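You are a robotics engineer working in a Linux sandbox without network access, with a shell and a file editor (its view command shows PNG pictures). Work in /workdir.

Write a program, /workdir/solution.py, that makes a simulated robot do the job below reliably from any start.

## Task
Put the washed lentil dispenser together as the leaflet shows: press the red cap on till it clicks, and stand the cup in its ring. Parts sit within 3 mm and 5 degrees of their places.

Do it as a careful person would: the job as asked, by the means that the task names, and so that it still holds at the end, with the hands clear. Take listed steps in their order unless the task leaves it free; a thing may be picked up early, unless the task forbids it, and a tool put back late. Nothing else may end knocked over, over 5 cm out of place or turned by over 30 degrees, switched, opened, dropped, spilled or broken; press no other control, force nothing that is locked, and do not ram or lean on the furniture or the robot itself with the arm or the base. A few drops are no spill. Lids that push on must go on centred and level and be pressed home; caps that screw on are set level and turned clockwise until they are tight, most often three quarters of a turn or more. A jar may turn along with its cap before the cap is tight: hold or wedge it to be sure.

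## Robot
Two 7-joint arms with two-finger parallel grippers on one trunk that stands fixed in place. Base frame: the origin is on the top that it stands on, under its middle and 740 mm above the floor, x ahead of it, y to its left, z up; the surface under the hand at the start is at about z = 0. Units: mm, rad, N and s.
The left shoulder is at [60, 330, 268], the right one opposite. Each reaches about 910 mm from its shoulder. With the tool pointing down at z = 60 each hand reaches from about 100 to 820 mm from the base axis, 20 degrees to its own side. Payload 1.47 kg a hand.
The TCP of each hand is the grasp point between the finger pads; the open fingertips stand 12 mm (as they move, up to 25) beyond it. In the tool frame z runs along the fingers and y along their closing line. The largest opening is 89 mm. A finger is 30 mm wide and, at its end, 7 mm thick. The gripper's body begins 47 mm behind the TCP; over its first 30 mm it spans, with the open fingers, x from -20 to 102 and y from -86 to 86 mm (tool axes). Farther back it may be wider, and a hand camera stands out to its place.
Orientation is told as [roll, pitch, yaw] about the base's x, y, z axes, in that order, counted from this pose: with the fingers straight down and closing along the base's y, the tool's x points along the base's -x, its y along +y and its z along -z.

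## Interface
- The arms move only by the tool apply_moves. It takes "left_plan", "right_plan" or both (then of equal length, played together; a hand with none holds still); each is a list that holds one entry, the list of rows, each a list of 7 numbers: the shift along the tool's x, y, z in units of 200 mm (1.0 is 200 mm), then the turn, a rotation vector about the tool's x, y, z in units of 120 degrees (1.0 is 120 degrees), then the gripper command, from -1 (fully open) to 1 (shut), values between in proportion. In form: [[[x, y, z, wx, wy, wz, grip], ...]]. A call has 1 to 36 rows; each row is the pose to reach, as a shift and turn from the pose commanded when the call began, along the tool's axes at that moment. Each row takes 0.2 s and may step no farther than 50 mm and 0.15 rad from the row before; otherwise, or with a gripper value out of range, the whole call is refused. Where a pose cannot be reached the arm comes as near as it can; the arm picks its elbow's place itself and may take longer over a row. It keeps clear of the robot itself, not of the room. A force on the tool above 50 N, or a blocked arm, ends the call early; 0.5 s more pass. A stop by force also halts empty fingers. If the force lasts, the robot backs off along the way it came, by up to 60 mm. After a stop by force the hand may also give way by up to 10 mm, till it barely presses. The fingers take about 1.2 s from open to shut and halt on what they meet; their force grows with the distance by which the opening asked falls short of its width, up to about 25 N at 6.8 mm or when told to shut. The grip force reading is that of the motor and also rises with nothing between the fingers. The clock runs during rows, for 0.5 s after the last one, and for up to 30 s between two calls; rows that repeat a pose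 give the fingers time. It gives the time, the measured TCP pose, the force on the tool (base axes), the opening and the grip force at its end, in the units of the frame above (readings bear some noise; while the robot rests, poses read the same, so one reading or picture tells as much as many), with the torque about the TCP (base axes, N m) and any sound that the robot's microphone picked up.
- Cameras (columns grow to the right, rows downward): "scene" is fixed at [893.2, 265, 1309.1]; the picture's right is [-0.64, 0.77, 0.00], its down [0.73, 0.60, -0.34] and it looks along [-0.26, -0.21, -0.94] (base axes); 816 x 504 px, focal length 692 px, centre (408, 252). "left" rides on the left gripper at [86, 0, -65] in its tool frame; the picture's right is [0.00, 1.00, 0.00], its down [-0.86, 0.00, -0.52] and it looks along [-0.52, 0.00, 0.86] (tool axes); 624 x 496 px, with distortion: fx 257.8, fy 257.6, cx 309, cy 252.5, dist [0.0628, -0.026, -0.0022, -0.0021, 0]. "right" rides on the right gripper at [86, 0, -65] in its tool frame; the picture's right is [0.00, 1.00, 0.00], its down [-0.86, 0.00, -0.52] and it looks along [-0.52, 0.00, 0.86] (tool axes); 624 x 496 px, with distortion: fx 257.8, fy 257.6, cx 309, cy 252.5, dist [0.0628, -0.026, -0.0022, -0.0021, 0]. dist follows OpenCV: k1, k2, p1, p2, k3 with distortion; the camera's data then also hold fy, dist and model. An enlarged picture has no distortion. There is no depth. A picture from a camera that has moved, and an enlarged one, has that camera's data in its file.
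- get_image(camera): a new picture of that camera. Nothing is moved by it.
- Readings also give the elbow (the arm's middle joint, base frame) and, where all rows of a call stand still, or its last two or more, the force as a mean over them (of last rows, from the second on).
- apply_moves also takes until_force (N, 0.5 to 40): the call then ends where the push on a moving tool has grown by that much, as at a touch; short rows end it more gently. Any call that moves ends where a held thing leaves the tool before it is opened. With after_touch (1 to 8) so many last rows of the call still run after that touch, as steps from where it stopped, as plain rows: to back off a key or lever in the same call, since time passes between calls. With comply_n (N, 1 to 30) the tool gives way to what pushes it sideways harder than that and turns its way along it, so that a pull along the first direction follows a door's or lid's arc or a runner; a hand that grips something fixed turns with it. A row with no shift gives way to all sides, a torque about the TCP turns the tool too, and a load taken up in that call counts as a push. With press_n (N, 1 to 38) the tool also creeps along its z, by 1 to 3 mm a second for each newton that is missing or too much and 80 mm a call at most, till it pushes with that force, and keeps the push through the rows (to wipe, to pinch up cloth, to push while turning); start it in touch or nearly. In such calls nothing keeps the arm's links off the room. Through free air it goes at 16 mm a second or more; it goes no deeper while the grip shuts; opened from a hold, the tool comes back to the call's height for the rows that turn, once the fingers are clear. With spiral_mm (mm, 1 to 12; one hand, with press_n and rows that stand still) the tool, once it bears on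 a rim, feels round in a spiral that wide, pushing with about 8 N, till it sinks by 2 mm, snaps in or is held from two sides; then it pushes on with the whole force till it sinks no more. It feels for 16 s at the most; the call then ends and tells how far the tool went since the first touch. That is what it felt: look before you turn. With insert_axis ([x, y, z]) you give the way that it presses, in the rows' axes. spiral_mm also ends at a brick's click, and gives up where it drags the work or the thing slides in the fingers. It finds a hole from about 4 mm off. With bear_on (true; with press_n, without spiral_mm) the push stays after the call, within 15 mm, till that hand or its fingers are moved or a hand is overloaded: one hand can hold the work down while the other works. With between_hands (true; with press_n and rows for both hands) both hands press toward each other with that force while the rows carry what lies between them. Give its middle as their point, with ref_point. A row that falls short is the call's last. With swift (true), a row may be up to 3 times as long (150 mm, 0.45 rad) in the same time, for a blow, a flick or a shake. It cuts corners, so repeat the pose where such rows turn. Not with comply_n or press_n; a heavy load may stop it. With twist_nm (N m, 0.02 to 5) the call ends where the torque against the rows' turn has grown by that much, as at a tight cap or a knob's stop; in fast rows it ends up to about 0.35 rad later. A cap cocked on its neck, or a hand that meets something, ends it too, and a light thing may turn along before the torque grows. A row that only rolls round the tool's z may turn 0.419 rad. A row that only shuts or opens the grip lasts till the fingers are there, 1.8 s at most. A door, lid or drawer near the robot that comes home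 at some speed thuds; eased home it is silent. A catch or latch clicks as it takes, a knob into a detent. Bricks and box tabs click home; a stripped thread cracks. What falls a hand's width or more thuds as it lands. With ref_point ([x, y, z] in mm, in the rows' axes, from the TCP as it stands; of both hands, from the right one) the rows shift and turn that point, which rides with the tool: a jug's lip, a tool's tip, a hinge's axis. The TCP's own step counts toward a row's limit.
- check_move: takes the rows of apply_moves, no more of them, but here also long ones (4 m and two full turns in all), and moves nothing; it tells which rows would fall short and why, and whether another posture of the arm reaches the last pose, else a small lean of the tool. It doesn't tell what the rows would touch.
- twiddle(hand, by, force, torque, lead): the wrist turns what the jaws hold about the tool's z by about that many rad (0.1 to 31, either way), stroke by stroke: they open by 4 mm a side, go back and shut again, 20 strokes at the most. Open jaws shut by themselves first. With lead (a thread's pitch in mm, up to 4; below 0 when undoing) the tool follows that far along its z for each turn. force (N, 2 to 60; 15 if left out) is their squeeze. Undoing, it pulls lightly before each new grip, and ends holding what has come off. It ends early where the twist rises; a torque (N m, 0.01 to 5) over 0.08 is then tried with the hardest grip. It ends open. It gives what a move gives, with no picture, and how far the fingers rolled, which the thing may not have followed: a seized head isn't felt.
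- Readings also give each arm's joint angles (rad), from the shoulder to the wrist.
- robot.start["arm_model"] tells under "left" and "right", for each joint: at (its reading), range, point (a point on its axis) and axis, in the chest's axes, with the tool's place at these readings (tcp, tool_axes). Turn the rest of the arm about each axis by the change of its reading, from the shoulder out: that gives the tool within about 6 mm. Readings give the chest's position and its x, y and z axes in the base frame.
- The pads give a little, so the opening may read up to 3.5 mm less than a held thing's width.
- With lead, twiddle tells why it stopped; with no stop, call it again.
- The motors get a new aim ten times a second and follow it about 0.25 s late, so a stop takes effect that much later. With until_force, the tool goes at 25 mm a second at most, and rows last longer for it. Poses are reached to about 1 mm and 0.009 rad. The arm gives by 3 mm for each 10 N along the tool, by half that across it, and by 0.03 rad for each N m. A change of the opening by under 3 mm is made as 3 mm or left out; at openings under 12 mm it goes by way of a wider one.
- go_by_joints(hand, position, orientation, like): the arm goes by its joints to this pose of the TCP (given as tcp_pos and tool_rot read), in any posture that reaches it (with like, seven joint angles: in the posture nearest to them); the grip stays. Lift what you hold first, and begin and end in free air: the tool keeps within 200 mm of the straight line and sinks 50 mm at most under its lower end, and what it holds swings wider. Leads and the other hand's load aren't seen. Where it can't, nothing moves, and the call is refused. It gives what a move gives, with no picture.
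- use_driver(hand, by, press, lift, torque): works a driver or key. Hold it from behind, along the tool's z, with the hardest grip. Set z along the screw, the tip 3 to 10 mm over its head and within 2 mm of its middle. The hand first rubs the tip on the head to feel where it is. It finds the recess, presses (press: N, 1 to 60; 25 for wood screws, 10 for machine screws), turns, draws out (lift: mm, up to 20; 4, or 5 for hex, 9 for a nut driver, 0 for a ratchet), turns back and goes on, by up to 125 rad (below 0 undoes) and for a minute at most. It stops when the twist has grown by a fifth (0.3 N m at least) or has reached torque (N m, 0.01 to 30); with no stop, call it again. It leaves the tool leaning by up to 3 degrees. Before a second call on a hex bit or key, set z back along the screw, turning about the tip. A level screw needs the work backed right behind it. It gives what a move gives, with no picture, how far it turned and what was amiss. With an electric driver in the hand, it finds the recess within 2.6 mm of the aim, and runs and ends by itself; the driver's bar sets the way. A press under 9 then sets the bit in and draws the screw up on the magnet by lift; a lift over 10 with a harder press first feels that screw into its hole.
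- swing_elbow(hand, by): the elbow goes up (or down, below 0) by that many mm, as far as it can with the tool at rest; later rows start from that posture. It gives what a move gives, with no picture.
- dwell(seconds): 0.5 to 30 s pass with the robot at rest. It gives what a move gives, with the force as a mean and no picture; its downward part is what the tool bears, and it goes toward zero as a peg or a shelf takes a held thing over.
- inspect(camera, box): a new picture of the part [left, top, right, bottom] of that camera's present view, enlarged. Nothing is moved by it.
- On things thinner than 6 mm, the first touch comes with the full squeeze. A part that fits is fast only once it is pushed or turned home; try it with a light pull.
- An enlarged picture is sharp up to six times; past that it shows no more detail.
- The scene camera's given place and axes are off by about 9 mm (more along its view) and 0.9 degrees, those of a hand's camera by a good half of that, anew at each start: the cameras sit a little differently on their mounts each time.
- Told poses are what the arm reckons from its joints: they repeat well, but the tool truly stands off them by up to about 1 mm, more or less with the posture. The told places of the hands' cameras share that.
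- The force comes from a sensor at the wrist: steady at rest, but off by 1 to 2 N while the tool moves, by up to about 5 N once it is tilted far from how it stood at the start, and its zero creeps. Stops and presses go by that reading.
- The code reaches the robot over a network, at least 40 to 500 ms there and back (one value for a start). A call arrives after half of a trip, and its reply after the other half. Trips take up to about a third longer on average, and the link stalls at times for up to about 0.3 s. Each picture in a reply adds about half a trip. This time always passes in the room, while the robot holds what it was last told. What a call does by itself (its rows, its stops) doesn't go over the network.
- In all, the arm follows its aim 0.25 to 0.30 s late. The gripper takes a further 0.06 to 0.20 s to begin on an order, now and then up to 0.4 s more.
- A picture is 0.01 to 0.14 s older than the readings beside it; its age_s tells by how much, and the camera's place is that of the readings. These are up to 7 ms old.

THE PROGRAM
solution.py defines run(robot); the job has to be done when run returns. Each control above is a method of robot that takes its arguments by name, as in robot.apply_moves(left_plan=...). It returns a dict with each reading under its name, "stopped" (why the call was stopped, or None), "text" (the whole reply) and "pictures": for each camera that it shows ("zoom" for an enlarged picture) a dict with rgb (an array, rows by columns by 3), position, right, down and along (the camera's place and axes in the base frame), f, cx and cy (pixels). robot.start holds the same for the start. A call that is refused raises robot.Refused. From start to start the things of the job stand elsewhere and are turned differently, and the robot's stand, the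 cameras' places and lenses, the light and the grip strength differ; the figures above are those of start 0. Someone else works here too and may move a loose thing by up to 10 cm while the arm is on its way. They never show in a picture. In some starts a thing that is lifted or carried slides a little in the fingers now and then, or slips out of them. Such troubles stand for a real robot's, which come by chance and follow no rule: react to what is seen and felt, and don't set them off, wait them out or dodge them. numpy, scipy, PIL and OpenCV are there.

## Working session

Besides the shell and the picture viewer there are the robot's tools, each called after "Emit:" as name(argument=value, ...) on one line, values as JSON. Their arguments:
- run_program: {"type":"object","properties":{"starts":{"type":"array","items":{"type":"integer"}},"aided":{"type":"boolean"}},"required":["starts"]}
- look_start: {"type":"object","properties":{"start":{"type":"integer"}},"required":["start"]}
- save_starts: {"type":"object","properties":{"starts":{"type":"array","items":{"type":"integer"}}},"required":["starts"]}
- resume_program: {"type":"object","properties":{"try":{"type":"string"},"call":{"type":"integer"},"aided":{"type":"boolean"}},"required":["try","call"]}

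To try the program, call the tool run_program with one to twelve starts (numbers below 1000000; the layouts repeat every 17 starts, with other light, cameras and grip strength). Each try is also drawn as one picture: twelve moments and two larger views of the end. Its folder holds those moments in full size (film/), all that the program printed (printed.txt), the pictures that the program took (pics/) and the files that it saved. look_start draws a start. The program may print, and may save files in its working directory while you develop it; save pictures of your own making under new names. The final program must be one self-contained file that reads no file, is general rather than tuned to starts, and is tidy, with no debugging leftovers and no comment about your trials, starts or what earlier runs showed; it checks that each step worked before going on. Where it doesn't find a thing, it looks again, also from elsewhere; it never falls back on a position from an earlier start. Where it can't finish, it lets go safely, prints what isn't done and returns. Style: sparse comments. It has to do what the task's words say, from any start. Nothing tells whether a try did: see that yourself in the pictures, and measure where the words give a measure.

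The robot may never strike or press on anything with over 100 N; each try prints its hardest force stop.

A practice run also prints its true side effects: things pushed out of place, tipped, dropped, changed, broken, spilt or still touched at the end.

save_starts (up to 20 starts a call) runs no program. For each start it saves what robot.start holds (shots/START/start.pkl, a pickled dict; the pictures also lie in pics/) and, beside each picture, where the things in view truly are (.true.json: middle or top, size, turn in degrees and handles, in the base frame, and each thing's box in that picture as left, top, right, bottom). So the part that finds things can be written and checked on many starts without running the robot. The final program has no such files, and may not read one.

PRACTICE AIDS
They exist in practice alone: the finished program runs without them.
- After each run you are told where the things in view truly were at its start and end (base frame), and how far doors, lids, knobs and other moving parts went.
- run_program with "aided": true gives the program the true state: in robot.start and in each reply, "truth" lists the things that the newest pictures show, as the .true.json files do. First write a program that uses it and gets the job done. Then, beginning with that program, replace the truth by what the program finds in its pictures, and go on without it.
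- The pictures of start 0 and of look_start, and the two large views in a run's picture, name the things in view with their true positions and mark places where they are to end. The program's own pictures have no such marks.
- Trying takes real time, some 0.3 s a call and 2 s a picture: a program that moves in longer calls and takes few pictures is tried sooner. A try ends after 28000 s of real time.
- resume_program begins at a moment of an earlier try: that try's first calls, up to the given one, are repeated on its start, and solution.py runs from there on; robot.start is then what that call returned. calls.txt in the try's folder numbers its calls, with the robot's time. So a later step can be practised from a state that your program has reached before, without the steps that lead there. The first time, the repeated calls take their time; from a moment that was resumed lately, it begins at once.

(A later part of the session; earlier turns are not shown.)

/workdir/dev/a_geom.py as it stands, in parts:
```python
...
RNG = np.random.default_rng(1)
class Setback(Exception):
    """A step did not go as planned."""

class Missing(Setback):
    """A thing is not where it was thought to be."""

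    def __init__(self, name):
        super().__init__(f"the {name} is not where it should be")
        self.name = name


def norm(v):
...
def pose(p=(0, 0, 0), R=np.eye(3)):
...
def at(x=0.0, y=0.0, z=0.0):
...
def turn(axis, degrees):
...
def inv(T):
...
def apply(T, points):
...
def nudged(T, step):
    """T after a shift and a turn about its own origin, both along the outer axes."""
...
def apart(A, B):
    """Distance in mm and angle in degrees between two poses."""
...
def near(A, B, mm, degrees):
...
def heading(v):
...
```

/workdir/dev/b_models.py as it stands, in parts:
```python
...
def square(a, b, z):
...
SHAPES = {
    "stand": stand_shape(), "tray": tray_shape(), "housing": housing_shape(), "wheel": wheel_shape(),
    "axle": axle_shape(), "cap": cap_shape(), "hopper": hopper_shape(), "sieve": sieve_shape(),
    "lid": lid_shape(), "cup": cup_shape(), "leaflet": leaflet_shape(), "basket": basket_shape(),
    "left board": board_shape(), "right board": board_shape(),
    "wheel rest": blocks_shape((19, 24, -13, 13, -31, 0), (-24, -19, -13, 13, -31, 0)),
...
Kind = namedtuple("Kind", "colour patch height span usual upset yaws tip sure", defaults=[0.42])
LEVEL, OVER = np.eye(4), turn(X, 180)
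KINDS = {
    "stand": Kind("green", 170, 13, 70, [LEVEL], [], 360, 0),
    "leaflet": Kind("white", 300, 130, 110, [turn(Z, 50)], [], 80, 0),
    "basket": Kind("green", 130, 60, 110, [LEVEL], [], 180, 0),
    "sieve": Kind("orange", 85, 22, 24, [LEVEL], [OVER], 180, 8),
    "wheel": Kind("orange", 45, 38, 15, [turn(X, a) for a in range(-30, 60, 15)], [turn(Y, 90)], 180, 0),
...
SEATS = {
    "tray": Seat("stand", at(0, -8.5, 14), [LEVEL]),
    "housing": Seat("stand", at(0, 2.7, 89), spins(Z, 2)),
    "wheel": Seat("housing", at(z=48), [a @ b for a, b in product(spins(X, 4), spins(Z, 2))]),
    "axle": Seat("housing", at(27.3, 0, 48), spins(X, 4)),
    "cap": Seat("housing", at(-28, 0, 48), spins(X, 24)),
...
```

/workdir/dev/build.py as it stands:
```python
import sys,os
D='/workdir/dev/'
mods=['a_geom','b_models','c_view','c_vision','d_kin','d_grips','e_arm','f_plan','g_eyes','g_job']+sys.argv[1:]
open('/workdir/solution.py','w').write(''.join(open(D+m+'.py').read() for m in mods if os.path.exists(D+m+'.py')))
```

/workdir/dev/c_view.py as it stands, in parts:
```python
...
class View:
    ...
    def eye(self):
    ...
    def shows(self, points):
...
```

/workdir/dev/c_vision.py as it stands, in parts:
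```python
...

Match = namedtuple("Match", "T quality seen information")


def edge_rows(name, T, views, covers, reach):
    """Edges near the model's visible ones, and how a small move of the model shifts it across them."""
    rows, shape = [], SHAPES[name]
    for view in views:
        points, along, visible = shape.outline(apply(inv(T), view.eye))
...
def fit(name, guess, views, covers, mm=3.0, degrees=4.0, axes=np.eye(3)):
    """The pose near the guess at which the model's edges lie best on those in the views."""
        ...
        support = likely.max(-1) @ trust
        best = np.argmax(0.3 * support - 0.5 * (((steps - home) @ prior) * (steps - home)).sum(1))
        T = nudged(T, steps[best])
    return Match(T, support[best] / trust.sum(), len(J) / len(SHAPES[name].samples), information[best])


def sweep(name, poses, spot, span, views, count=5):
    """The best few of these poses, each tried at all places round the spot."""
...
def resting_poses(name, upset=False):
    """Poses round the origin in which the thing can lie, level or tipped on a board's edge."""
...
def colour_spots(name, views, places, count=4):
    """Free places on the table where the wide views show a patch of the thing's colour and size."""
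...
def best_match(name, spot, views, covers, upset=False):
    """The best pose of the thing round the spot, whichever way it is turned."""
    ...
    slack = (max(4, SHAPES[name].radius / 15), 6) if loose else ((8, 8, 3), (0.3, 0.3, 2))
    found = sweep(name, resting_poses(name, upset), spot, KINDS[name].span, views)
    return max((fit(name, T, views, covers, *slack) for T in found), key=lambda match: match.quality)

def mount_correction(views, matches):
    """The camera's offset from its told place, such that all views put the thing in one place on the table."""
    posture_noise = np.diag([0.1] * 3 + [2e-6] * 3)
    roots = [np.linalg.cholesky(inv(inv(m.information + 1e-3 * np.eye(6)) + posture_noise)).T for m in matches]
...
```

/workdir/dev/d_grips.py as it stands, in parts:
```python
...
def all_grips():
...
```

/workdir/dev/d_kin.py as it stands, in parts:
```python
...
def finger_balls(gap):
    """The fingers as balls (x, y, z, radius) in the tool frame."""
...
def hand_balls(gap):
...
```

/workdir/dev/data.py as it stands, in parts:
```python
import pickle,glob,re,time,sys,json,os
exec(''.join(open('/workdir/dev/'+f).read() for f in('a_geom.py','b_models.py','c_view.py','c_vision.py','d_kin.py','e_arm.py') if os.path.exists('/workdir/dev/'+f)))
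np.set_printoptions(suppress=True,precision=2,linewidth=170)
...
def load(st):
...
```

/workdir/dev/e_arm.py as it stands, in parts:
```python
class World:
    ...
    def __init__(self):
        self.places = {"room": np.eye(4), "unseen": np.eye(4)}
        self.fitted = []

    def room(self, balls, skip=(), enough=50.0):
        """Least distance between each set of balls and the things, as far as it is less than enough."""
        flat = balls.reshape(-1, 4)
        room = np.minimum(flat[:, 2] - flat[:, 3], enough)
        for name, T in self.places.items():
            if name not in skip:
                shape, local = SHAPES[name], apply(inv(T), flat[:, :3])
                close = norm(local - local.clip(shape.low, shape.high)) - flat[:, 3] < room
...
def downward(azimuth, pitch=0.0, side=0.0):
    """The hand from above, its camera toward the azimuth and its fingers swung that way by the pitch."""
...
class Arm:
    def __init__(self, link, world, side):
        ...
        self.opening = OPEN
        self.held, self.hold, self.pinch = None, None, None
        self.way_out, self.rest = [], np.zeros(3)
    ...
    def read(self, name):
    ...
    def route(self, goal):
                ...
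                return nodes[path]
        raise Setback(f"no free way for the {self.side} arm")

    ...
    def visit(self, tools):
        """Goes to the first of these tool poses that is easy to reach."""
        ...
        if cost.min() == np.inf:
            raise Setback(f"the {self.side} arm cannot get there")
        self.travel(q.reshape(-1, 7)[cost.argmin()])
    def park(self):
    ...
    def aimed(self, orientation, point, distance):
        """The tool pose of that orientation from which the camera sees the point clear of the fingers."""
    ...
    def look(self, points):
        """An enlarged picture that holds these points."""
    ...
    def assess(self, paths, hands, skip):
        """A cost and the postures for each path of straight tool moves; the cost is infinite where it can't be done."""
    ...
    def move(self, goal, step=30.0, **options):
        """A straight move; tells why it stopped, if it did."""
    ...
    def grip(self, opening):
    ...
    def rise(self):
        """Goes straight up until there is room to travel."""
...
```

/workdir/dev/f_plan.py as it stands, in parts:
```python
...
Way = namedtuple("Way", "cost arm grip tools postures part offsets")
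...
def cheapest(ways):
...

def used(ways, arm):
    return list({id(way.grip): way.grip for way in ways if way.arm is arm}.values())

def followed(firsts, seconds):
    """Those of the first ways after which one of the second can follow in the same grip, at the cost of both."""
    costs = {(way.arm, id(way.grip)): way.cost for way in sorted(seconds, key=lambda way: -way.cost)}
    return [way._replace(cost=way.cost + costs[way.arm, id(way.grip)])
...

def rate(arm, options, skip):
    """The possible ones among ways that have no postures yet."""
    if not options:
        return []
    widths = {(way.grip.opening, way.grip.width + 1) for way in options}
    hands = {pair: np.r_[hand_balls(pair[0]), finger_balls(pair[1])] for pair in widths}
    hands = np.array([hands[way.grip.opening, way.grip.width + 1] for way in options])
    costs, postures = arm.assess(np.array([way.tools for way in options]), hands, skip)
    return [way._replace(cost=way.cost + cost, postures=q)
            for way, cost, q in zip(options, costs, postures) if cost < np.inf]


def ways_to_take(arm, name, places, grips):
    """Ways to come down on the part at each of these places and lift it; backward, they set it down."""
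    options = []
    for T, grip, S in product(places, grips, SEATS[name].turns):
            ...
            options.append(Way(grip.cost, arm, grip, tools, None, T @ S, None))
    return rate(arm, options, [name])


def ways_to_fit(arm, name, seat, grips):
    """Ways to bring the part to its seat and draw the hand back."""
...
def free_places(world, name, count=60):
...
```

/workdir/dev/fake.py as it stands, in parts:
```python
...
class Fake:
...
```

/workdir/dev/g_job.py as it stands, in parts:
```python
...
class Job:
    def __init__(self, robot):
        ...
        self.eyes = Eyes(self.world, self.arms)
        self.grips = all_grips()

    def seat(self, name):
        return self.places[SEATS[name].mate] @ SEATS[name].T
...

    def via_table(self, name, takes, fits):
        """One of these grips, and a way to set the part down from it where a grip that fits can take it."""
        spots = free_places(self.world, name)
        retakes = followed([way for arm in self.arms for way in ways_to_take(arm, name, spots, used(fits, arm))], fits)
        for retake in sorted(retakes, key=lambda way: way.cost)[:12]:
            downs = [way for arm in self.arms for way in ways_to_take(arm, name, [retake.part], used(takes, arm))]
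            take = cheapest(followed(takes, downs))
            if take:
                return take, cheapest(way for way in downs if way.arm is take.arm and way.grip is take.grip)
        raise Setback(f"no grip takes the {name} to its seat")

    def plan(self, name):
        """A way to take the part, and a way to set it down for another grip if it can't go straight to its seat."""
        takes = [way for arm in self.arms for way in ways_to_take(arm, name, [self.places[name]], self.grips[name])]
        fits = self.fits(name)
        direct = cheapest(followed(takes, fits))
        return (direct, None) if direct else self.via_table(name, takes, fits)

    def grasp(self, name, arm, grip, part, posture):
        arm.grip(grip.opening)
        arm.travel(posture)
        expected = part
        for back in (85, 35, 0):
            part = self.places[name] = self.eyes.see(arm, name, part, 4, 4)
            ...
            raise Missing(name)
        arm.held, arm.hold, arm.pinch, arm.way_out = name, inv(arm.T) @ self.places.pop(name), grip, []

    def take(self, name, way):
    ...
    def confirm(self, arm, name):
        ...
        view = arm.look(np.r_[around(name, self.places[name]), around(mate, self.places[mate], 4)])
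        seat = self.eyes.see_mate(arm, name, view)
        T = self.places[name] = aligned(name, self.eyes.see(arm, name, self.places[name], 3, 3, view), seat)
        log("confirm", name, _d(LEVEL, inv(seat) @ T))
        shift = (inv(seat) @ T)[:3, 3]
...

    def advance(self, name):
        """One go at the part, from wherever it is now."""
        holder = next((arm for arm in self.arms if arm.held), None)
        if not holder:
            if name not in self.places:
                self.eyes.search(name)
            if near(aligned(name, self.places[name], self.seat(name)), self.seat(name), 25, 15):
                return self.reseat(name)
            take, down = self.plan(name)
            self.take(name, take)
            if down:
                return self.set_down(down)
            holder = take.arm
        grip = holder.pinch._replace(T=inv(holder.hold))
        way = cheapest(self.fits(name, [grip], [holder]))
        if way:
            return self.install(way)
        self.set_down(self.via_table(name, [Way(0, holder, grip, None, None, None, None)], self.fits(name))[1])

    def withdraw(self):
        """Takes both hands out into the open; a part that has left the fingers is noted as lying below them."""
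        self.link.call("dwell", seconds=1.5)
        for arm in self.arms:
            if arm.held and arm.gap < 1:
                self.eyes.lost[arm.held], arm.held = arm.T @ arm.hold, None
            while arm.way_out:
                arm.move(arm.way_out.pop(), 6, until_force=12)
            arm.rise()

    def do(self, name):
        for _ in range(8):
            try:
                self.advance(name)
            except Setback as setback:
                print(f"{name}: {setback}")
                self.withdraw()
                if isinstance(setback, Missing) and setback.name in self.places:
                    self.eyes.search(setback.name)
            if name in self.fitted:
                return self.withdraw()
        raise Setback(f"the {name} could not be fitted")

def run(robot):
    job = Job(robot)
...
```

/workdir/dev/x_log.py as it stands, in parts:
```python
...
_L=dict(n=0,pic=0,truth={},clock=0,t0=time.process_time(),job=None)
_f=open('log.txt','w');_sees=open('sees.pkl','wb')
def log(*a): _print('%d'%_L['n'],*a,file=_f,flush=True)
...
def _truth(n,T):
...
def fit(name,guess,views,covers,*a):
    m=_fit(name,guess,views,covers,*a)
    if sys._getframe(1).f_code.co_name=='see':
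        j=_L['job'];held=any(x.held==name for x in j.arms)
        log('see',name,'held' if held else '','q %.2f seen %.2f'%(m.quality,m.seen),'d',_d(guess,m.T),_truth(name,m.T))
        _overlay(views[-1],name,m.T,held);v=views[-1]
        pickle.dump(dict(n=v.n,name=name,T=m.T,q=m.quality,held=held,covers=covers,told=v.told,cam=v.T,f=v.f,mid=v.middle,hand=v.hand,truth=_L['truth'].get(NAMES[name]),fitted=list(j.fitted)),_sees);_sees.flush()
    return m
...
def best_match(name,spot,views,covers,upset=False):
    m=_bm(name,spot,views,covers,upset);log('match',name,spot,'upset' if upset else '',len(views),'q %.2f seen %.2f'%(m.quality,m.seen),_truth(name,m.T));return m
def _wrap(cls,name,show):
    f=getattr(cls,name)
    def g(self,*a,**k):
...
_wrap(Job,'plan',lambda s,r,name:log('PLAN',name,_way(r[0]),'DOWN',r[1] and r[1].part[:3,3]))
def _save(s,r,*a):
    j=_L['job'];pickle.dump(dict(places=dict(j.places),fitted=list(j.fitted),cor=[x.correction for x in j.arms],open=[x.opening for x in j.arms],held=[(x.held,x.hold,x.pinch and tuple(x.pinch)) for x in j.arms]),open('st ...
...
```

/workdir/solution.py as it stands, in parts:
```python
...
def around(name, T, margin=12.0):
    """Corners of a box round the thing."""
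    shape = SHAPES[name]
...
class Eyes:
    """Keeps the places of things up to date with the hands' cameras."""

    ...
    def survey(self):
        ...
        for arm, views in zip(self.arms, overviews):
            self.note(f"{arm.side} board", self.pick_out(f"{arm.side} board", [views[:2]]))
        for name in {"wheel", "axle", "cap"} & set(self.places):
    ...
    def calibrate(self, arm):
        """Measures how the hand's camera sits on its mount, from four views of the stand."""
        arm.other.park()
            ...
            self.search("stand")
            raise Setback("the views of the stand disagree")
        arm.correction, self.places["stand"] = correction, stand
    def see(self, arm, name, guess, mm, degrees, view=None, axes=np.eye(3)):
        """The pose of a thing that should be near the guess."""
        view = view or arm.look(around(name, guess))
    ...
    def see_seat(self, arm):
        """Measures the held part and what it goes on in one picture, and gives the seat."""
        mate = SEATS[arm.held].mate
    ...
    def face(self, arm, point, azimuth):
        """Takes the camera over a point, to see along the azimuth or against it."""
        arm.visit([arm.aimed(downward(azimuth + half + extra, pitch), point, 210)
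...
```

```bash
cd /workdir; cat > dev/ed.py <<'E'
def sub(f,a,b,n=1):
    f='/workdir/dev/'+f;s=open(f).read();assert a in s,(f,a);open(f,'w').write(s.replace(a,b) if n==0 else s.replace(a,b,n))
def block(f,start,end,new):
    "replace from start up to (not including) end"
    f='/workdir/dev/'+f;s=open(f).read();i=s.index(start);j=s.index(end,i+1) if end else len(s);open(f,'w').write(s[:i]+new+s[j:])
E
cat > dev/g_eyes.py <<'E'


# ---------------------------------------------------------------- looking

LIKELY, POSSIBLE = 0.3, 0.22
NO_MATCH = Match(None, POSSIBLE, 0, None)
STAR = np.r_[np.eye(3), -np.eye(3)]


def around(name, T, margin=12.0):
    """Corners of a box round the thing."""
    shape = SHAPES[name]
    return apply(T, list(product(*zip(shape.low - margin, shape.high + margin))))


class Eyes:
    """Keeps the places of things up to date with the hands' cameras."""

    def __init__(self, world, arms):
        self.world, self.places, self.arms = world, world.places, arms

    def arm_for(self, point):
        arm = min(self.arms, key=lambda arm: norm(point - arm.chain.shoulder) + 1000 * bool(arm.held))
        arm.other.park()
        return arm

    def from_two_sides(self, arm, centre, distances, extent):
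        views = []
        for side in (-17, 17):
            arm.visit([arm.aimed(downward(azimuth, pitch, side * arm.outward), centre, distance)
                       for azimuth in (0, arm.azimuth(centre)) for distance in distances for pitch in (31, 38, 15)])
            views.append(arm.look(centre + extent))
        return views

    def overview(self, arm, centre):
        """Two wide pictures of the table round a point, and then six close ones."""
        views = self.from_two_sides(arm, centre, (520, 450), square(230, 350, 0))
        return views + [arm.look(centre + (x, y, 0) + square(110, 120, 0)) for x in (-105, 105) for y in (-225, 0, 225)]

    def close_match(self, name, spot):
        """The best match round a spot in two new pictures from close by."""
        extent = (SHAPES[name].radius + KINDS[name].span) * STAR
        try:
            views = self.from_two_sides(self.arm_for(spot), spot, (290, 350, 410), extent)
        except NoWay:
            return NO_MATCH
        return best(best_match(name, spot, views, self.world.covers(pose(spot)), upset) for upset in (False, True))

    def pick_out(self, name, overviews):
        """The best match among the spots of the thing's colour; doubtful ones get a closer look."""
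        sure, tried = KINDS[name].sure, []
        for spot in colour_spots(name, [view for views in overviews for view in views[:2]], self.places):
            views = [view for views in overviews for view in views if view.shows(spot[None])[0]][-4:]
            if views:
                match = best_match(name, spot, views, self.world.covers(pose(spot)))
                if match.quality > sure:
                    return match
                tried.append((match, spot))
        found = best([NO_MATCH] + [match for match, _ in tried])
        order = np.argsort([0.04 * k - match.quality for k, (match, _) in enumerate(tried)])
        for k in order[:3 * (name in SEATS)]:
            if found.quality < sure:
                found = best([found, self.close_match(name, tried[k][1])])
        return found

    def search(self, name):
        """Finds a thing anew: at its last place, round that place, then all over the table."""
        last = apply(self.places.get(name, at(480)), SHAPES[name].centre)
        found = self.close_match(name, last) if name in SEATS else NO_MATCH
        for x, y in (np.clip(last[:2], (420, -400), (560, 400)), (530, 290), (530, -290), (400, 0)):
            if found.quality < KINDS[name].sure - 0.05:
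                centre = np.array([x, y, 20.0])
                found = best([found, self.pick_out(name, [self.overview(self.arm_for(centre), centre)])])
        if found.T is None:
            raise Missing(name)
        self.world.put(name, found.T)

    def survey(self):
        centres = [np.array([530, 290 * arm.outward, 20.0]) for arm in self.arms]
        overviews = [self.overview(self.arm_for(centre), centre) for centre in centres]
        self.note("stand", best(self.pick_out("stand", [views]) for views in overviews))
        if "stand" not in self.places:
            self.search("stand")
        for arm, views in list(zip(self.arms, overviews))[::-1]:
            self.calibrate(arm)
            for view in views:
                view.T = view.told @ arm.correction
        centre = np.array([190, 0, 130])
        arm.visit([arm.aimed(downward(azimuth, pitch), centre, distance)
                   for distance in (500, 450) for pitch in (-15, 0) for azimuth in (0, -30, 30, 60, -60)])
        self.note("leaflet", best_match("leaflet", centre, [arm.look(centre + 270 * STAR)], {}))
        self.note("basket", best_match("basket", np.array([305, -590, 80]), overviews[0][:2], {}))
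        for name in ("sieve", "wheel", "cup", "cap", "tray", "axle", "lid", "housing", "hopper"):
            self.note(name, self.pick_out(name, overviews))
        for arm, views in zip(self.arms, overviews):
            self.note(f"{arm.side} board", self.pick_out(f"{arm.side} board", [views[:2]]))
        for name in {"wheel", "axle", "cap"} & set(self.places):
            T = self.places[name]
            self.places[name + " rest"] = pose(T[:3, 3]) @ turn(Z, heading(T[:3, 0]))

    def note(self, name, match):
        if match.quality > POSSIBLE:
            self.places[name] = match.T

    def calibrate(self, arm):
        """Measures how the hand's camera sits on its mount, from four views of the stand."""
        arm.other.park()
        stand, views = self.places["stand"], []
        middle = apply(stand, SHAPES["stand"].centre)
        for swing, pitch, side in ((0, 40, 0), (100, 0, 0), (0, 5, 22), (-100, 0, 0)):
            arm.visit([arm.aimed(downward(arm.azimuth(middle) + swing + extra, pitch + lean, side), middle, distance)
                       for lean in (0, 15) for distance in (330, 380) for extra in (0, 15, -15, -0.3 * swing)])
            views.append(arm.look(around("stand", stand, 20)))
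        for mm, degrees in ((11, 2), (3, 1), (1.5, 0.5)):
            matches = [fit("stand", stand, [view], {}, mm, degrees) for view in views]
            correction, stand = mount_correction(views, matches)
            for view in views:
                view.T = view.told @ correction
        log("calib", *["%.2f %.1f %.1f |" % (m.quality, *apart(m.T, stand)) for m in matches])
        if not all(match.quality > LIKELY and near(match.T, stand, 3, 1) for match in matches):
            raise Setback("the views of the stand disagree")
        arm.correction, self.places["stand"] = correction, stand

    def match(self, arm, name, guess, view, *slack):
        covers = self.world.covers(guess) | ({arm.held: arm.T @ arm.hold} if arm.held else {})
        return fit(name, guess, [view], covers, *slack)

    def see(self, arm, name, guess, mm, degrees, view=None):
        """The pose of a thing that should be near the guess."""
        match = self.match(arm, name, guess, view or arm.look(around(name, guess)), mm, degrees)
        if match.quality < POSSIBLE:
            raise Missing(name)
        return match.T

    def see_held(self, arm, view=None, slack=1.0):
        """Measures how the part sits between the fingers; if it matches worse than before, it may have slid."""
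        name, guess, axes = arm.held, arm.T @ arm.hold, arm.T[:3, :3]
        mm, degrees = np.array([[5, 2.5, 5], [3, 8, 3]])
        match = self.match(arm, name, guess, view or arm.look(around(name, guess)), slack * mm, slack * degrees, axes)
        if match.quality < 0.8 * arm.clarity:
            view = arm.look(around(name, guess, 30))
            slides = [arm.T @ at(x, 0, z) @ turn(Y, swing) @ arm.hold
                      for x, z in ((0, 0), (0, 9), (-9, 3), (9, 3)) for swing in (0, -12, 12, -25, 25)]
            match = best([match] + [self.match(arm, name, T, view, mm, degrees, axes) for T in slides])
        if match.quality < POSSIBLE:
            raise Setback(f"the {name} cannot be made out in the hand")
        arm.hold, arm.clarity = inv(arm.T) @ match.T, match.quality

    def see_stand(self, arm):
        self.world.put("stand", self.see(arm, "stand", self.places["stand"], (5, 5, 1.5), (0.1, 0.1, 3)))

    def see_mate(self, arm, name, view):
        """The part's seat, going by the thing it goes on."""
        mate = SEATS[name].mate
        tilt = 0.1 if mate == "stand" else 0.3
        return self.see(arm, mate, self.places[mate], (1.5, 1.5, 0.4), (tilt, tilt, 1.5), view) @ SEATS[name].T

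    def see_seat(self, arm):
        """Measures the held part and what it goes on in one picture, and gives the seat."""
        mate = SEATS[arm.held].mate
        view = arm.look(np.r_[around(arm.held, arm.T @ arm.hold, 6), around(mate, self.places[mate], 6)])
        self.see_held(arm, view, 0.5)
        return self.see_mate(arm, arm.held, view)

    def face(self, arm, point, azimuth):
        """Takes the camera over a point, to see along the azimuth or against it."""
        arm.visit([arm.aimed(downward(azimuth + half + extra, pitch), point, 210)
                   for extra in (0, 30, -30, 90) for pitch in (20, 35) for half in (0, 180)])
E
cd dev; python - <<'E'
from ed import *
sub('a_geom.py','''class Missing(Setback):''','''class NoWay(Setback):
    """An arm cannot go where it is wanted."""


class Missing(Setback):''')
sub('e_arm.py','raise Setback(f"no free way','raise NoWay(f"no free way')
sub('e_arm.py','raise Setback(f"the {self.side} arm cannot','raise NoWay(f"the {self.side} arm cannot')
sub('e_arm.py','''        self.fitted = []

''','''        self.fitted = []

    def put(self, name, T):
        """Notes a thing's place; the fitted parts go with the stand."""
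        for part in self.fitted if name == "stand" else ():
            self.places[part] = T @ inv(self.places[name]) @ self.places[part]
        self.places[name] = T

''')
sub('e_arm.py','self.held, self.hold, self.pinch = None, None, None','self.held, self.hold, self.pinch, self.clarity = None, None, None, 0.0')
sub('c_vision.py','''Match = namedtuple("Match", "T quality seen information")

''','''Match = namedtuple("Match", "T quality seen information")


def best(matches):
    return max(matches, key=lambda match: match.quality)

''')
sub('c_vision.py','''        best = np.argmax(0.3 * support - 0.5 * (((steps - home) @ prior) * (steps - home)).sum(1))
        T = nudged(T, steps[best])
    return Match(T, support[best] / trust.sum(), len(J) / len(SHAPES[name].samples), information[best])''','''        k = np.argmax(0.3 * support - 0.5 * (((steps - home) @ prior) * (steps - home)).sum(1))
        T = nudged(T, steps[k])
    return Match(T, support[k] / trust.sum(), len(J) / len(SHAPES[name].samples), information[k])''')
block('c_vision.py','    found = sweep(name, resting_poses','\n\ndef mount_correction','''    matches = []
    for T in sweep(name, resting_poses(name, upset), spot, KINDS[name].span, views):
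        match = fit(name, T, views, covers, *slack)
        sunk = loose and apply(match.T, SHAPES[name].corners)[:, 2].min() < -4.5
        matches.append(match._replace(quality=match.quality * (1 - 0.15 * upset - 0.3 * sunk)))
    return best(matches)
''')
sub('b_models.py','"sieve": Kind("orange", 85, 22, 24, [LEVEL], [OVER], 180, 8)','"sieve": Kind("orange", 85, 22, 24, [LEVEL], [OVER, turn(X, 95), turn(Y, 95)], 180, 8)')
block('f_plan.py','def rate(','\n\ndef ways_to_take','''def rate(arm, options, skip):
    """The possible ones among ways that have no postures yet."""
    widths = {(way.grip.opening, way.grip.width + 1) for way in options}
    hands = {pair: np.r_[hand_balls(pair[0]), finger_balls(pair[1])] for pair in widths}
    ways = []
    for first in range(0, len(options), 200):
        batch = options[first:first + 200]
        costs, postures = arm.assess(np.array([way.tools for way in batch]),
                                     np.array([hands[way.grip.opening, way.grip.width + 1] for way in batch]), skip)
        ways += [way._replace(cost=way.cost + cost, postures=q)
                 for way, cost, q in zip(batch, costs, postures) if cost < np.inf]
    return ways
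''')
sub('f_plan.py','''    return rate(arm, options, [name])


def ways_to_fit''','''    return rate(arm, [options[k] for k in RNG.permutation(len(options))[:2000]], [name])


def ways_to_fit''')
E
grep -n "" g_job.py | sed -n '40,62p'
```

```text
40:        for retake in sorted(retakes, key=lambda way: way.cost)[:12]:
41:            downs = [way for arm in self.arms for way in ways_to_take(arm, name, [retake.part], used(takes, arm))]
42:            take = cheapest(followed(takes, downs))
43:            if take:
44:                return take, cheapest(way for way in downs if way.arm is take.arm and way.grip is take.grip)
45:        raise Setback(f"no grip takes the {name} to its seat")
46:
47:    def plan(self, name):
48:        """A way to take the part, and a way to set it down for another grip if it can't go straight to its seat."""
49:        takes = [way for arm in self.arms for way in ways_to_take(arm, name, [self.places[name]], self.grips[name])]
50:        fits = self.fits(name)
51:        direct = cheapest(followed(takes, fits))
52:        return (direct, None) if direct else self.via_table(name, takes, fits)
53:
54:    def grasp(self, name, arm, grip, part, posture):
55:        arm.grip(grip.opening)
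56:        arm.travel(posture)
57:        expected = part
58:        for back in (85, 35, 0):
59:            part = self.places[name] = self.eyes.see(arm, name, part, 4, 4)
60:            if not near(part, expected, 10, 15):
61:                raise Setback(f"the {name} has moved")
62:            if back:
```

```bash
cd /workdir/dev; python - <<'E'
from ed import *
sub('f_plan.py','''    return rate(arm, [options[k] for k in RNG.permutation(len(options))[:2000]], [name])
''','''    return rate(arm, options, [name])
''')
block('f_plan.py','def used(','\n\ndef followed','''def used(ways, arm, count=None):
    """The grips in this arm's ways, the cheapest first; of too many, the best few and a random choice of the rest."""
    grips = list({id(way.grip): way.grip for way in sorted(ways, key=lambda way: way.cost) if way.arm is arm}.values())
    return grips[:3] + [grips[k] for k in 3 + RNG.permutation(len(grips[3:]))[:count]]
''')
block('g_job.py','    def via_table','    def plan','''    def via_table(self, name, takes, fits):
        """One of these grips, and a way to set the part down from it where a grip that fits can take it."""
        def at_spots(spots, ways):
            return [way for arm in self.arms for way in ways_to_take(arm, name, spots, used(ways, arm, 9))]

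        pairs = []
        for _ in range(12 if takes and fits else 0):
            spots = free_places(self.world, name, 8)
            retakes = followed(at_spots(spots, fits), fits)
            for spot in spots:
                retake = cheapest(way for way in retakes if any(np.allclose(spot @ S, way.part) for S in SEATS[name].turns))
                downs = at_spots([spot], takes) if retake else []
                take = cheapest(followed(takes, downs))
                if take:
                    down = cheapest(way for way in downs if way.arm is take.arm and way.grip is take.grip)
                    pairs.append((take.cost + retake.cost, take, down))
            if len(pairs) > 3:
                break
        if not pairs:
            raise Missing(name, "lies so that no grip takes it to its seat")
        return min(pairs, key=lambda pair: pair[0])[1:]

''')
sub('a_geom.py','''    def __init__(self, name):
        super().__init__(f"the {name} is not where it should be")''','''    def __init__(self, name, how="is not where it should be"):
        super().__init__(f"the {name} {how}")''')
sub('g_job.py','''        arm.held, arm.hold, arm.pinch, arm.way_out = name, inv(arm.T) @ self.places.pop(name), grip, []
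''','''        arm.held, arm.hold, arm.pinch = name, inv(arm.T) @ self.places.pop(name), grip
        arm.way_out, arm.clarity = [], 1.0
''')
sub('g_job.py','''        seat = self.eyes.see_mate(arm, name, view)
''','''        seat = self.eyes.see_mate(arm, name, view)
        self.places[mate] = seat @ inv(SEATS[name].T)
''')
block('g_job.py','    def advance','def run(','''    def advance(self, name):
        """One go at the part, from wherever it is now."""
        holder = next((arm for arm in self.arms if arm.held), None)
        if not holder:
            if name not in self.places:
                raise Missing(name, "has not been seen")
            if near(aligned(name, self.places[name], self.seat(name)), self.seat(name), 25, 15):
                return self.reseat(name)
            take, down = self.plan(name)
            self.take(name, take)
            if down:
                return self.set_down(down)
            holder = take.arm
        grip = holder.pinch._replace(T=inv(holder.hold))
        way = cheapest(self.fits(name, [grip], [holder]))
        if way:
            return self.install(way)
        self.set_down(self.via_table(name, [Way(0, holder, grip, None, None, None, None)], self.fits(name))[1])

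    def withdraw(self):
        """Takes both hands out into the open; a part that has left the fingers is to be looked for below them."""
        for arm in self.arms:
            if arm.held and self.link.call("dwell", seconds=1.5) and arm.gap < 1:
                place = arm.T @ arm.hold
                self.places[arm.held] = at(z=KINDS[arm.held].height - apply(place, SHAPES[arm.held].centre)[2]) @ place
                self.missing, arm.held = arm.held, None
            while arm.way_out:
                arm.move(arm.way_out.pop(), 6, until_force=12)
            arm.rise()

    def do(self, name):
        for _ in range(10):
            try:
                self.withdraw()
                if name in self.fitted:
                    return
                if self.missing:
                    self.eyes.search(self.missing)
                    self.missing = None
                self.advance(name)
            except Setback as setback:
                print(f"{name}: {setback}")
                self.missing = setback.name if isinstance(setback, Missing) else self.missing
        raise Setback(f"the {name} could not be fitted")


''')
sub('g_job.py','''        self.grips = all_grips()
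''','''        self.grips = all_grips()
        self.missing = None
''')
sub('x_log.py','''    if sys._getframe(1).f_code.co_name=='see':''','''    if sys._getframe(1).f_code.co_name=='match':''')
sub('x_log.py','''        _overlay(views[-1],name,m.T,held);v=views[-1]
''','''        _overlay(views[-1],name,m.T,held);v=views[-1]
''')
sub('x_log.py','''    m=_bm(name,spot,views,covers,upset);log(''','''    m=_bm(name,spot,views,covers,upset)
    pickle.dump(dict(n=[v.n for v in views],name=name,spot=spot,upset=upset,T=m.T,q=m.quality,covers=covers,cams=[(v.T,v.f,v.middle,v.hand) for v in views],truth=_L['truth'].get(NAMES[name])),_matches);_matches.flush()
    log(''')
sub('x_log.py',"_sees=open('sees.pkl','wb')","_sees=open('sees.pkl','wb');_matches=open('matches.pkl','wb')")
E
python build.py x_log; cat > t_mem.py <<'E'
from t_plan import *
import resource
f=Fake(10);j=Job(f);d=pickle.load(open('/workdir/runs/032_start10/state0172.pkl','rb'));j.places.update(d['places']);j.fitted+=d['fitted']
for n in('cup',):
    t=time.time();w=j.plan(n);print(n,w[0].cost,w[1] is None,time.time()-t,resource.getrusage(0).ru_maxrss/1e3)
E
cd /tmp; PYTHONPATH=/workdir/dev OMP_NUM_THREADS=1 python /workdir/dev/t_mem.py; cp /workdir/runs/032_start10/state0172.pkl /workdir/dev/resume.pkl; ls /workdir/runs/032_start10/pics | head -4
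```

```text
320_left.json
320_left.png
321_right.json
321_right.png
Traceback (most recent call last):
  File "/workdir/dev/t_mem.py", line 1, in <module>
    from t_plan import *
  File "/workdir/dev/t_plan.py", line 1, in <module>
    from fake import *
  File "/workdir/dev/fake.py", line 3, in <module>
    import solution as S
  File "/workdir/solution.py", line 5, in <module>
    import cv2
ModuleNotFoundError: No module named 'cv2'
```

Emit:
resume_program(try="032_start10", call=452, aided=true)

```text
start 10: the program ran to its end; ended at 864 s after 120 calls; force stops 0; side effects: none; picture: runs/033_start10/film.png
truly, at the start (base frame, mm): dispenser stand middle [471.0, 48.0, 52.0], turned 19.0 degrees; drip tray middle [653.0, -345.0, 20.0], turned -162.0 degrees; wheel housing middle [455.0, 240.0, 49.0], turned 90.0 degrees; paddle wheel middle [456.0, 340.0, 39.0], turned 0.0 degrees; knob axle middle [540.0, 318.0, 28.0], turned 92.0 degrees; lentil hopper middle [368.0, -327.0, 52.0], turned 24.0 degrees; stone sieve middle [569.0, -185.0, 20.0], turned 163.0 degrees; hopper lid middle [637.0, -25.0, 15.0], turned 167.0 degrees; portion cup middle [663.0, 139.0, 24.0], turned 7.0 degrees; axle cap middle [584.0, 231.0, 20.0], turned -179.0 degrees; dispenser leaflet middle [194.0, -13.0, 133.0], turned 90.0 degrees; wheel board middle [525.0, 320.0, 20.0], turned 90.0 degrees; hopper board middle [532.0, -260.0, 5.0], turned 93.0 degrees
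truly, at the end (base frame, mm): dispenser stand middle [471.0, 48.0, 52.0], turned 19.0 degrees; drip tray middle [475.0, 39.0, 25.0], turned 18.0 degrees; wheel housing middle [470.0, 50.0, 129.0], turned 18.0 degrees; paddle wheel middle [470.0, 49.0, 137.0], turned -72.0 degrees; knob axle middle [476.0, 51.0, 137.0], turned -73.0 degrees; lentil hopper middle [470.0, 50.0, 205.0], turned -162.0 degrees; stone sieve middle [469.0, 50.0, 244.0], turned 18.0 degrees; hopper lid middle [469.0, 51.0, 263.0], turned -72.0 degrees; portion cup middle [663.0, 139.0, 24.0], turned 7.0 degrees; axle cap middle [436.0, 37.0, 136.0], turned 109.0 degrees; dispenser leaflet middle [194.0, -13.0, 133.0], turned 90.0 degrees; hopper board middle [532.0, -260.0, 5.0], turned 93.0 degrees; wheel board middle [522.0, 320.0, 20.0], turned 91.0 degrees; teal t-shirt middle [287.0, -554.0, 40.0], its own corners (two of the hem, then the upper outer ends) [[226.0, -580.0, 5.0], [277.0, -533.0, 5.0], [394.0, -566.0, 5.0], [311.0, -594.0, 5.0]], the middle of its top edge [303.0, -573.0, 83.0], 17% lying open; clothes basket middle [305.0, -542.0, 45.0], turned 90.0 degrees
lid: the lid lies so that no grip takes it to its seat
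lid: the sieve is not where it should be
lid: the lid lies so that no grip takes it to its seat
lid: the lid lies so that no grip takes it to its seat
lid: the lid lies so that no grip takes it to its seat
lid: the lid lies so that no grip takes it to its seat
lid: the lid lies so that no grip takes it to its seat
lid: the lid lies so that no grip takes it to its seat
lid: the lid lies so that no grip takes it to its seat
lid: the lid lies so that no grip takes it to its seat
<run_path>.Setback: the lid could not be fitted
calls 118 clock 863.4 cpu 62
```

```bash
cd /workdir; W=135 dev/lg 033_start10 0 400 | grep -v "move.*{}" | head -90
```

```text
0 plan SETBACK the lid lies so that no grip takes it to its seat
0 PRINT lid: the lid lies so that no grip takes it to its seat
9 PLAN lid right cost 0.8 grip [ 0.   0.  37.9] z [ 0.  0. -1.] lean 0 DOWN None
14 see lid  q 0.62 seen 0.55 d -0.1,0.2,0.3|0.5,-0.2,0 err 0.5,0.5,0.8 y -102.5/167 t 0.3/0
17 see lid  q 0.61 seen 0.55 d 0,0.3,0|0.1,0,0 err 0.5,0.8,0.8 y -102.5/167 t 0.4/0
20 see lid  q 0.61 seen 0.48 d -0.3,-0.2,-0.4|-0.2,0,0 err 0.2,0.6,0.5 y -102.5/167 t 0.4/0
24   move right 12 {'until_force': 6} -> 637.2,-24.6,38.1 F -0.1,0.6,0.6 gap 41.9 
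26 see lid  q 0.58 seen 0.46 d 0.2,0.3,-0.1|0,0.1,0.2 err 0.4,0.9,0.4 y -102.3/167 t 0.3/0
31 see lid held q 0.59 seen 0.41 d -0.4,-0.8,0|-0.2,0.1,-0.4 err 0,0.7,0.4 y -102.7/167 t 0.3/0
32 see lid held q 0.53 seen 0.41 d -0.3,-0.8,0.3|-0.1,0,-0.5 err 0,0.6,0.3 y -102.8/167 t 0.3/0
32 see lid held q 0.52 seen 0.41 d -8.1,-1.1,-0.7|-0.4,11.9,-0.5 err 0.2,0.6,0.3 y -102.8/167 t 0.3/0
32 see lid held q 0.53 seen 0.41 d 7.6,-0.5,-0.4|0.3,-12,-0.4 err 0,0.6,0.4 y -102.8/167 t 0.3/0
32 see lid held q 0.42 seen 0.42 d -11.7,-2.5,-4.1|-4.6,14.8,0.8 err 2,0.3,-0.6 y -100.7/167 t 11.0/0
32 see lid held q 0.44 seen 0.40 d 11.7,1.1,-1.6|-0.2,-15.7,-2.1 err -1.6,2,1.7 y -104.4/167 t 9.0/0
32 see lid held q 0.52 seen 0.41 d -0.3,-0.8,9.2|0,0,-0.5 err 0.2,0.6,0.3 y -102.8/167 t 0.3/0
32 see lid held q 0.51 seen 0.41 d -8.1,-1.1,8.3|-0.4,12,-0.5 err 0.2,0.6,0.2 y -102.8/167 t 0.3/0
32 see lid held q 0.54 seen 0.40 d 7.3,-0.4,8.6|0.1,-12,-0.4 err -0.2,0.8,0.5 y -102.8/167 t 0.4/0
32 see lid held q 0.39 seen 0.42 d -11.3,-2.4,5.6|-4.2,11.3,1.7 err 1.6,0.2,-0.1 y -99.7/167 t 14.2/0
32 see lid held q 0.38 seen 0.39 d 9.3,0.5,2.5|-0.4,-9,-3.2 err -2.3,1.3,-3.5 y -105.1/167 t 15.8/0
32 see lid held q 0.52 seen 0.41 d -9.2,-1.1,3.1|0,0,-0.5 err 0.2,0.6,0.3 y -102.8/167 t 0.3/0
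32 see lid held q 0.52 seen 0.41 d -17,-1.4,2.2|-0.4,11.9,-0.5 err 0.3,0.6,0.2 y -102.8/167 t 0.3/0
32 see lid held q 0.52 seen 0.41 d -1.3,-0.8,2.4|0.3,-12,-0.4 err 0.1,0.6,0.3 y -102.8/167 t 0.3/0
32 see lid held q 0.29 seen 0.39 d -9.4,-3.8,6.2|-7,0.2,3.4 err 9.7,-0.5,5.6 y -97.4/167 t 25.5/0
32 see lid held q 0.52 seen 0.41 d 6.8,-0.5,-0.2|0.8,-25,-0.4 err 0.1,0.6,0.3 y -102.8/167 t 0.3/0
32 see lid held q 0.53 seen 0.41 d 8.6,-0.4,3.4|0,0,-0.5 err 0,0.6,0.4 y -102.8/167 t 0.3/0
32 see lid held q 0.52 seen 0.41 d 0.8,-0.7,2.4|-0.4,11.9,-0.5 err 0.1,0.6,0.3 y -102.8/167 t 0.3/0
32 see lid held q 0.53 seen 0.41 d 16.5,-0.1,2.7|0.3,-12,-0.4 err 0,0.7,0.4 y -102.8/167 t 0.3/0
32 see lid held q 0.39 seen 0.42 d -2.4,-2.1,0.1|-3.6,10.6,2 err 1.3,0.1,0.3 y -99.4/167 t 14.8/0
32 see lid held q 0.35 seen 0.40 d 13.7,2.1,-2.1|-0.1,-2.5,-4.2 err -5.3,2.4,-2.8 y -105.6/167 t 22.2/0
36 see lid held q 0.62 seen 0.41 d 0.3,-0.7,-0.4|-0.1,-0.2,0.1 err 0,-0.2,0.5 y 18.5/-72 t 0.6/1
37 see stand  q 0.54 seen 0.17 d 0.2,0.2,-0.2|0,0,0 err 0.8,-0.1,0.2 y 18.8/19 t 0.2/0
40 see lid held q 0.62 seen 0.41 d 0.3,0.1,-0.3|0,0.2,0 err 1,0.1,0.5 y 18.0/-72 t 0.4/0
40 see sieve  q 0.70 seen 0.25 d 0.3,-0.1,-0.2|0.1,0,-0.1 err 0.1,0.7,-1 y 18.2/18 t 0.3/0
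43 see lid held q 0.64 seen 0.41 d -0.4,-0.1,0.2|-0.1,-0.1,-0.1 err -0.4,0,-0.1 y 18.5/-72 t 0.5/1
43 see sieve  q 0.86 seen 0.08 d -0.3,-0.3,0|0,0,0 err -0.5,0.6,-0.8 y 18.3/18 t 0.3/0
47   move right 10 {'until_force': 5} -> 469.1,50.7,286.1 F -0.2,0,2.3 gap 23.6 
47 entered lid [-0.1  0.8  0.5]
52 see stand  q 0.57 seen 0.17 d -0.1,-0.2,0.1|0,0,0 err 0.7,-0.3,0.3 y 18.8/19 t 0.2/0
53 see sieve  q 0.00 seen 0.00 d 0,0,0|0,0,0 err 0.8,-0.4,-0.7 y 18.2/18 t 0.3/0
53 PRINT lid: the sieve is not where it should be
62 plan SETBACK the lid lies so that no grip takes it to its seat
62 PRINT lid: the lid lies so that no grip takes it to its seat
69 plan SETBACK the lid lies so that no grip takes it to its seat
69 PRINT lid: the lid lies so that no grip takes it to its seat
77 plan SETBACK the lid lies so that no grip takes it to its seat
77 PRINT lid: the lid lies so that no grip takes it to its seat
86 plan SETBACK the lid lies so that no grip takes it to its seat
86 PRINT lid: the lid lies so that no grip takes it to its seat
94 plan SETBACK the lid lies so that no grip takes it to its seat
94 PRINT lid: the lid lies so that no grip takes it to its seat
102 plan SETBACK the lid lies so that no grip takes it to its seat
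102 PRINT lid: the lid lies so that no grip takes it to its seat
110 plan SETBACK the lid lies so that no grip takes it to its seat
110 PRINT lid: the lid lies so that no grip takes it to its seat
118 plan SETBACK the lid lies so that no grip takes it to its seat
118 PRINT lid: the lid lies so that no grip takes it to its seat
118 do SETBACK the lid could not be fitted
118 Traceback (most recent call last):
  File "solution.py", line 1879, in run
    try: _run(robot)
         ~~~~^^^^^^^
  File "solution.py", line 1794, in run
    job.do(name)
    ~~~~~~^^^^^^
  File "solution.py", line 1856, in g
    try: r=f(self,*a,**k)
           ~^^^^^^^^^^^^^
  File "solution.py", line 1787, in do
    raise Setback(f"the {name} could not be fitted")
<run_path>.Setback: the lid could not be fitted
118 END
```

```bash
cd /workdir/dev; python - <<'E'
from ed import *
block('g_eyes.py','    def see_held','    def see_stand','''    def see_held(self, arm, view=None):
        """Measures how the part sits between the fingers; if it matches worse than before, it may have slid."""
        name, guess, axes = arm.held, arm.T @ arm.hold, arm.T[:3, :3]
        mm, degrees = np.array([[5, 2.5, 5], [3, 8, 3]])
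        wide = None if view else arm.look(around(name, guess, 20))
        match = self.match(arm, name, guess, view or wide, mm / 2, degrees / 2, axes)
        if match.quality < 0.8 * arm.clarity:
            wide = wide or arm.look(around(name, guess, 20))
            slides = [arm.T @ at(x, 0, z) @ turn(Y, swing) @ arm.hold
                      for x, z in ((0, 0), (0, 10), (-10, 4), (10, 4)) for swing in (0, -20, 20)]
            match = best([match] + [self.match(arm, name, T, wide, mm, degrees, axes) for T in slides])
        if match.quality < POSSIBLE:
            raise Setback(f"the {name} cannot be made out in the hand")
        arm.hold, arm.clarity = inv(arm.T) @ match.T, match.quality

''')
block('g_eyes.py','    def see_mate','    def see_seat','''    def see_mate(self, arm, name, view):
        """The part's seat, going by the thing it goes on as far as that is in sight."""
        mate = SEATS[name].mate
        tilt = 0.1 if mate == "stand" else 0.3
        match = self.match(arm, mate, self.places[mate], view, (1.5, 1.5, 0.4), (tilt, tilt, 1.5))
        if match.seen < 0.07:
            return self.places[mate] @ SEATS[name].T
        if match.quality < POSSIBLE:
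            raise Missing("stand")
        return match.T @ SEATS[name].T

''')
sub('g_eyes.py','self.see_held(arm, view, 0.5)','self.see_held(arm, view)')
sub('g_job.py','''                    self.eyes.search(self.missing)
''','''                    self.eyes.search("stand" if self.missing in self.fitted else self.missing)
''')
sub('x_log.py','''    if sys._getframe(1).f_code.co_name=='match':''','''    if sys._getframe(1).f_code.co_name=='match' and len(a)>2 and a[0][0]==5: _L['slides']=_L.get('slides',[])+['%.2f'%m.quality]
    elif sys._getframe(1).f_code.co_name=='match':''')
sub('x_log.py','''def _save(''','''def _held(s,r,arm,*a):
    if _L.get('slides'): log('slides',*_L.pop('slides'),'->',_truth(arm.held,arm.T@arm.hold))
_wrap(Eyes,'see_held',_held)
def _save(''')
E
python build.py x_log
```

```text
(no output)
```

Emit:
resume_program(try="032_start10", call=452, aided=true)

```text
start 10: the program ran to its end; ended at 1180 s after 370 calls; force stops 1, the hardest at 50 N; side effects: disp cup is still touched; picture: runs/034_start10/film.png
truly, at the start (base frame, mm): dispenser stand middle [471.0, 48.0, 52.0], turned 19.0 degrees; drip tray middle [653.0, -345.0, 20.0], turned -162.0 degrees; wheel housing middle [455.0, 240.0, 49.0], turned 90.0 degrees; paddle wheel middle [456.0, 340.0, 39.0], turned 0.0 degrees; knob axle middle [540.0, 318.0, 28.0], turned 92.0 degrees; lentil hopper middle [368.0, -327.0, 52.0], turned 24.0 degrees; stone sieve middle [569.0, -185.0, 20.0], turned 163.0 degrees; hopper lid middle [637.0, -25.0, 15.0], turned 167.0 degrees; portion cup middle [663.0, 139.0, 24.0], turned 7.0 degrees; axle cap middle [584.0, 231.0, 20.0], turned -179.0 degrees; dispenser leaflet middle [194.0, -13.0, 133.0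], turned 90.0 degrees; wheel board middle [525.0, 320.0, 20.0], turned 90.0 degrees; hopper board middle [532.0, -260.0, 5.0], turned 93.0 degrees
truly, at the end (base frame, mm): dispenser stand middle [471.0, 48.0, 52.0], turned 19.0 degrees; drip tray middle [486.0, 2.0, 25.0], turned 19.0 degrees; wheel housing middle [470.0, 50.0, 129.0], turned 19.0 degrees; paddle wheel middle [470.0, 50.0, 137.0], turned -71.0 degrees; knob axle middle [476.0, 52.0, 136.0], turned -72.0 degrees; lentil hopper middle [470.0, 49.0, 205.0], turned -161.0 degrees; stone sieve middle [470.0, 48.0, 244.0], turned 19.0 degrees; hopper lid middle [470.0, 50.0, 266.0], turned 17.0 degrees; portion cup middle [590.0, -262.0, 61.0], turned 153.0 degrees; axle cap middle [436.0, 38.0, 136.0], turned 110.0 degrees; hopper board middle [532.0, -260.0, 5.0], turned 93.0 degrees; clothes basket middle [305.0, -542.0, 45.0], turned 90.0 degrees; wheel board middle [522.0, 320.0, 20.0], turned 91.0 degrees; teal t-shirt middle [287.0, -554.0, 40.0], its own corners (two of the hem, then the upper outer ends) [[226.0, -580.0, 5.0], [277.0, -533.0, 5.0], [394.0, -566.0, 5.0], [311.0, -594.0, 5.0]], the middle of its top edge [303.0, -573.0, 83.0], 17% lying open
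lid: the lid lies so that no grip takes it to its seat
cup: the fingers met something on their way to the cup
cup: the cup does not go in
cup: the cup is not home
cup: the right hand fell short: None
cup: the right hand fell short: stopped in row 5 (right hand): the force on the tool passed its limit at 50 N (the readings are from after the stop); the commanded pose is now the measured one
cup: the right hand fell short: None
cup: the right hand fell short: None
cup: the right hand fell short: None
cup: the right hand fell short: None
cup: the right hand fell short: None
<run_path>.Setback: the cup could not be fitted
calls 368 clock 1179.6 cpu 88
```

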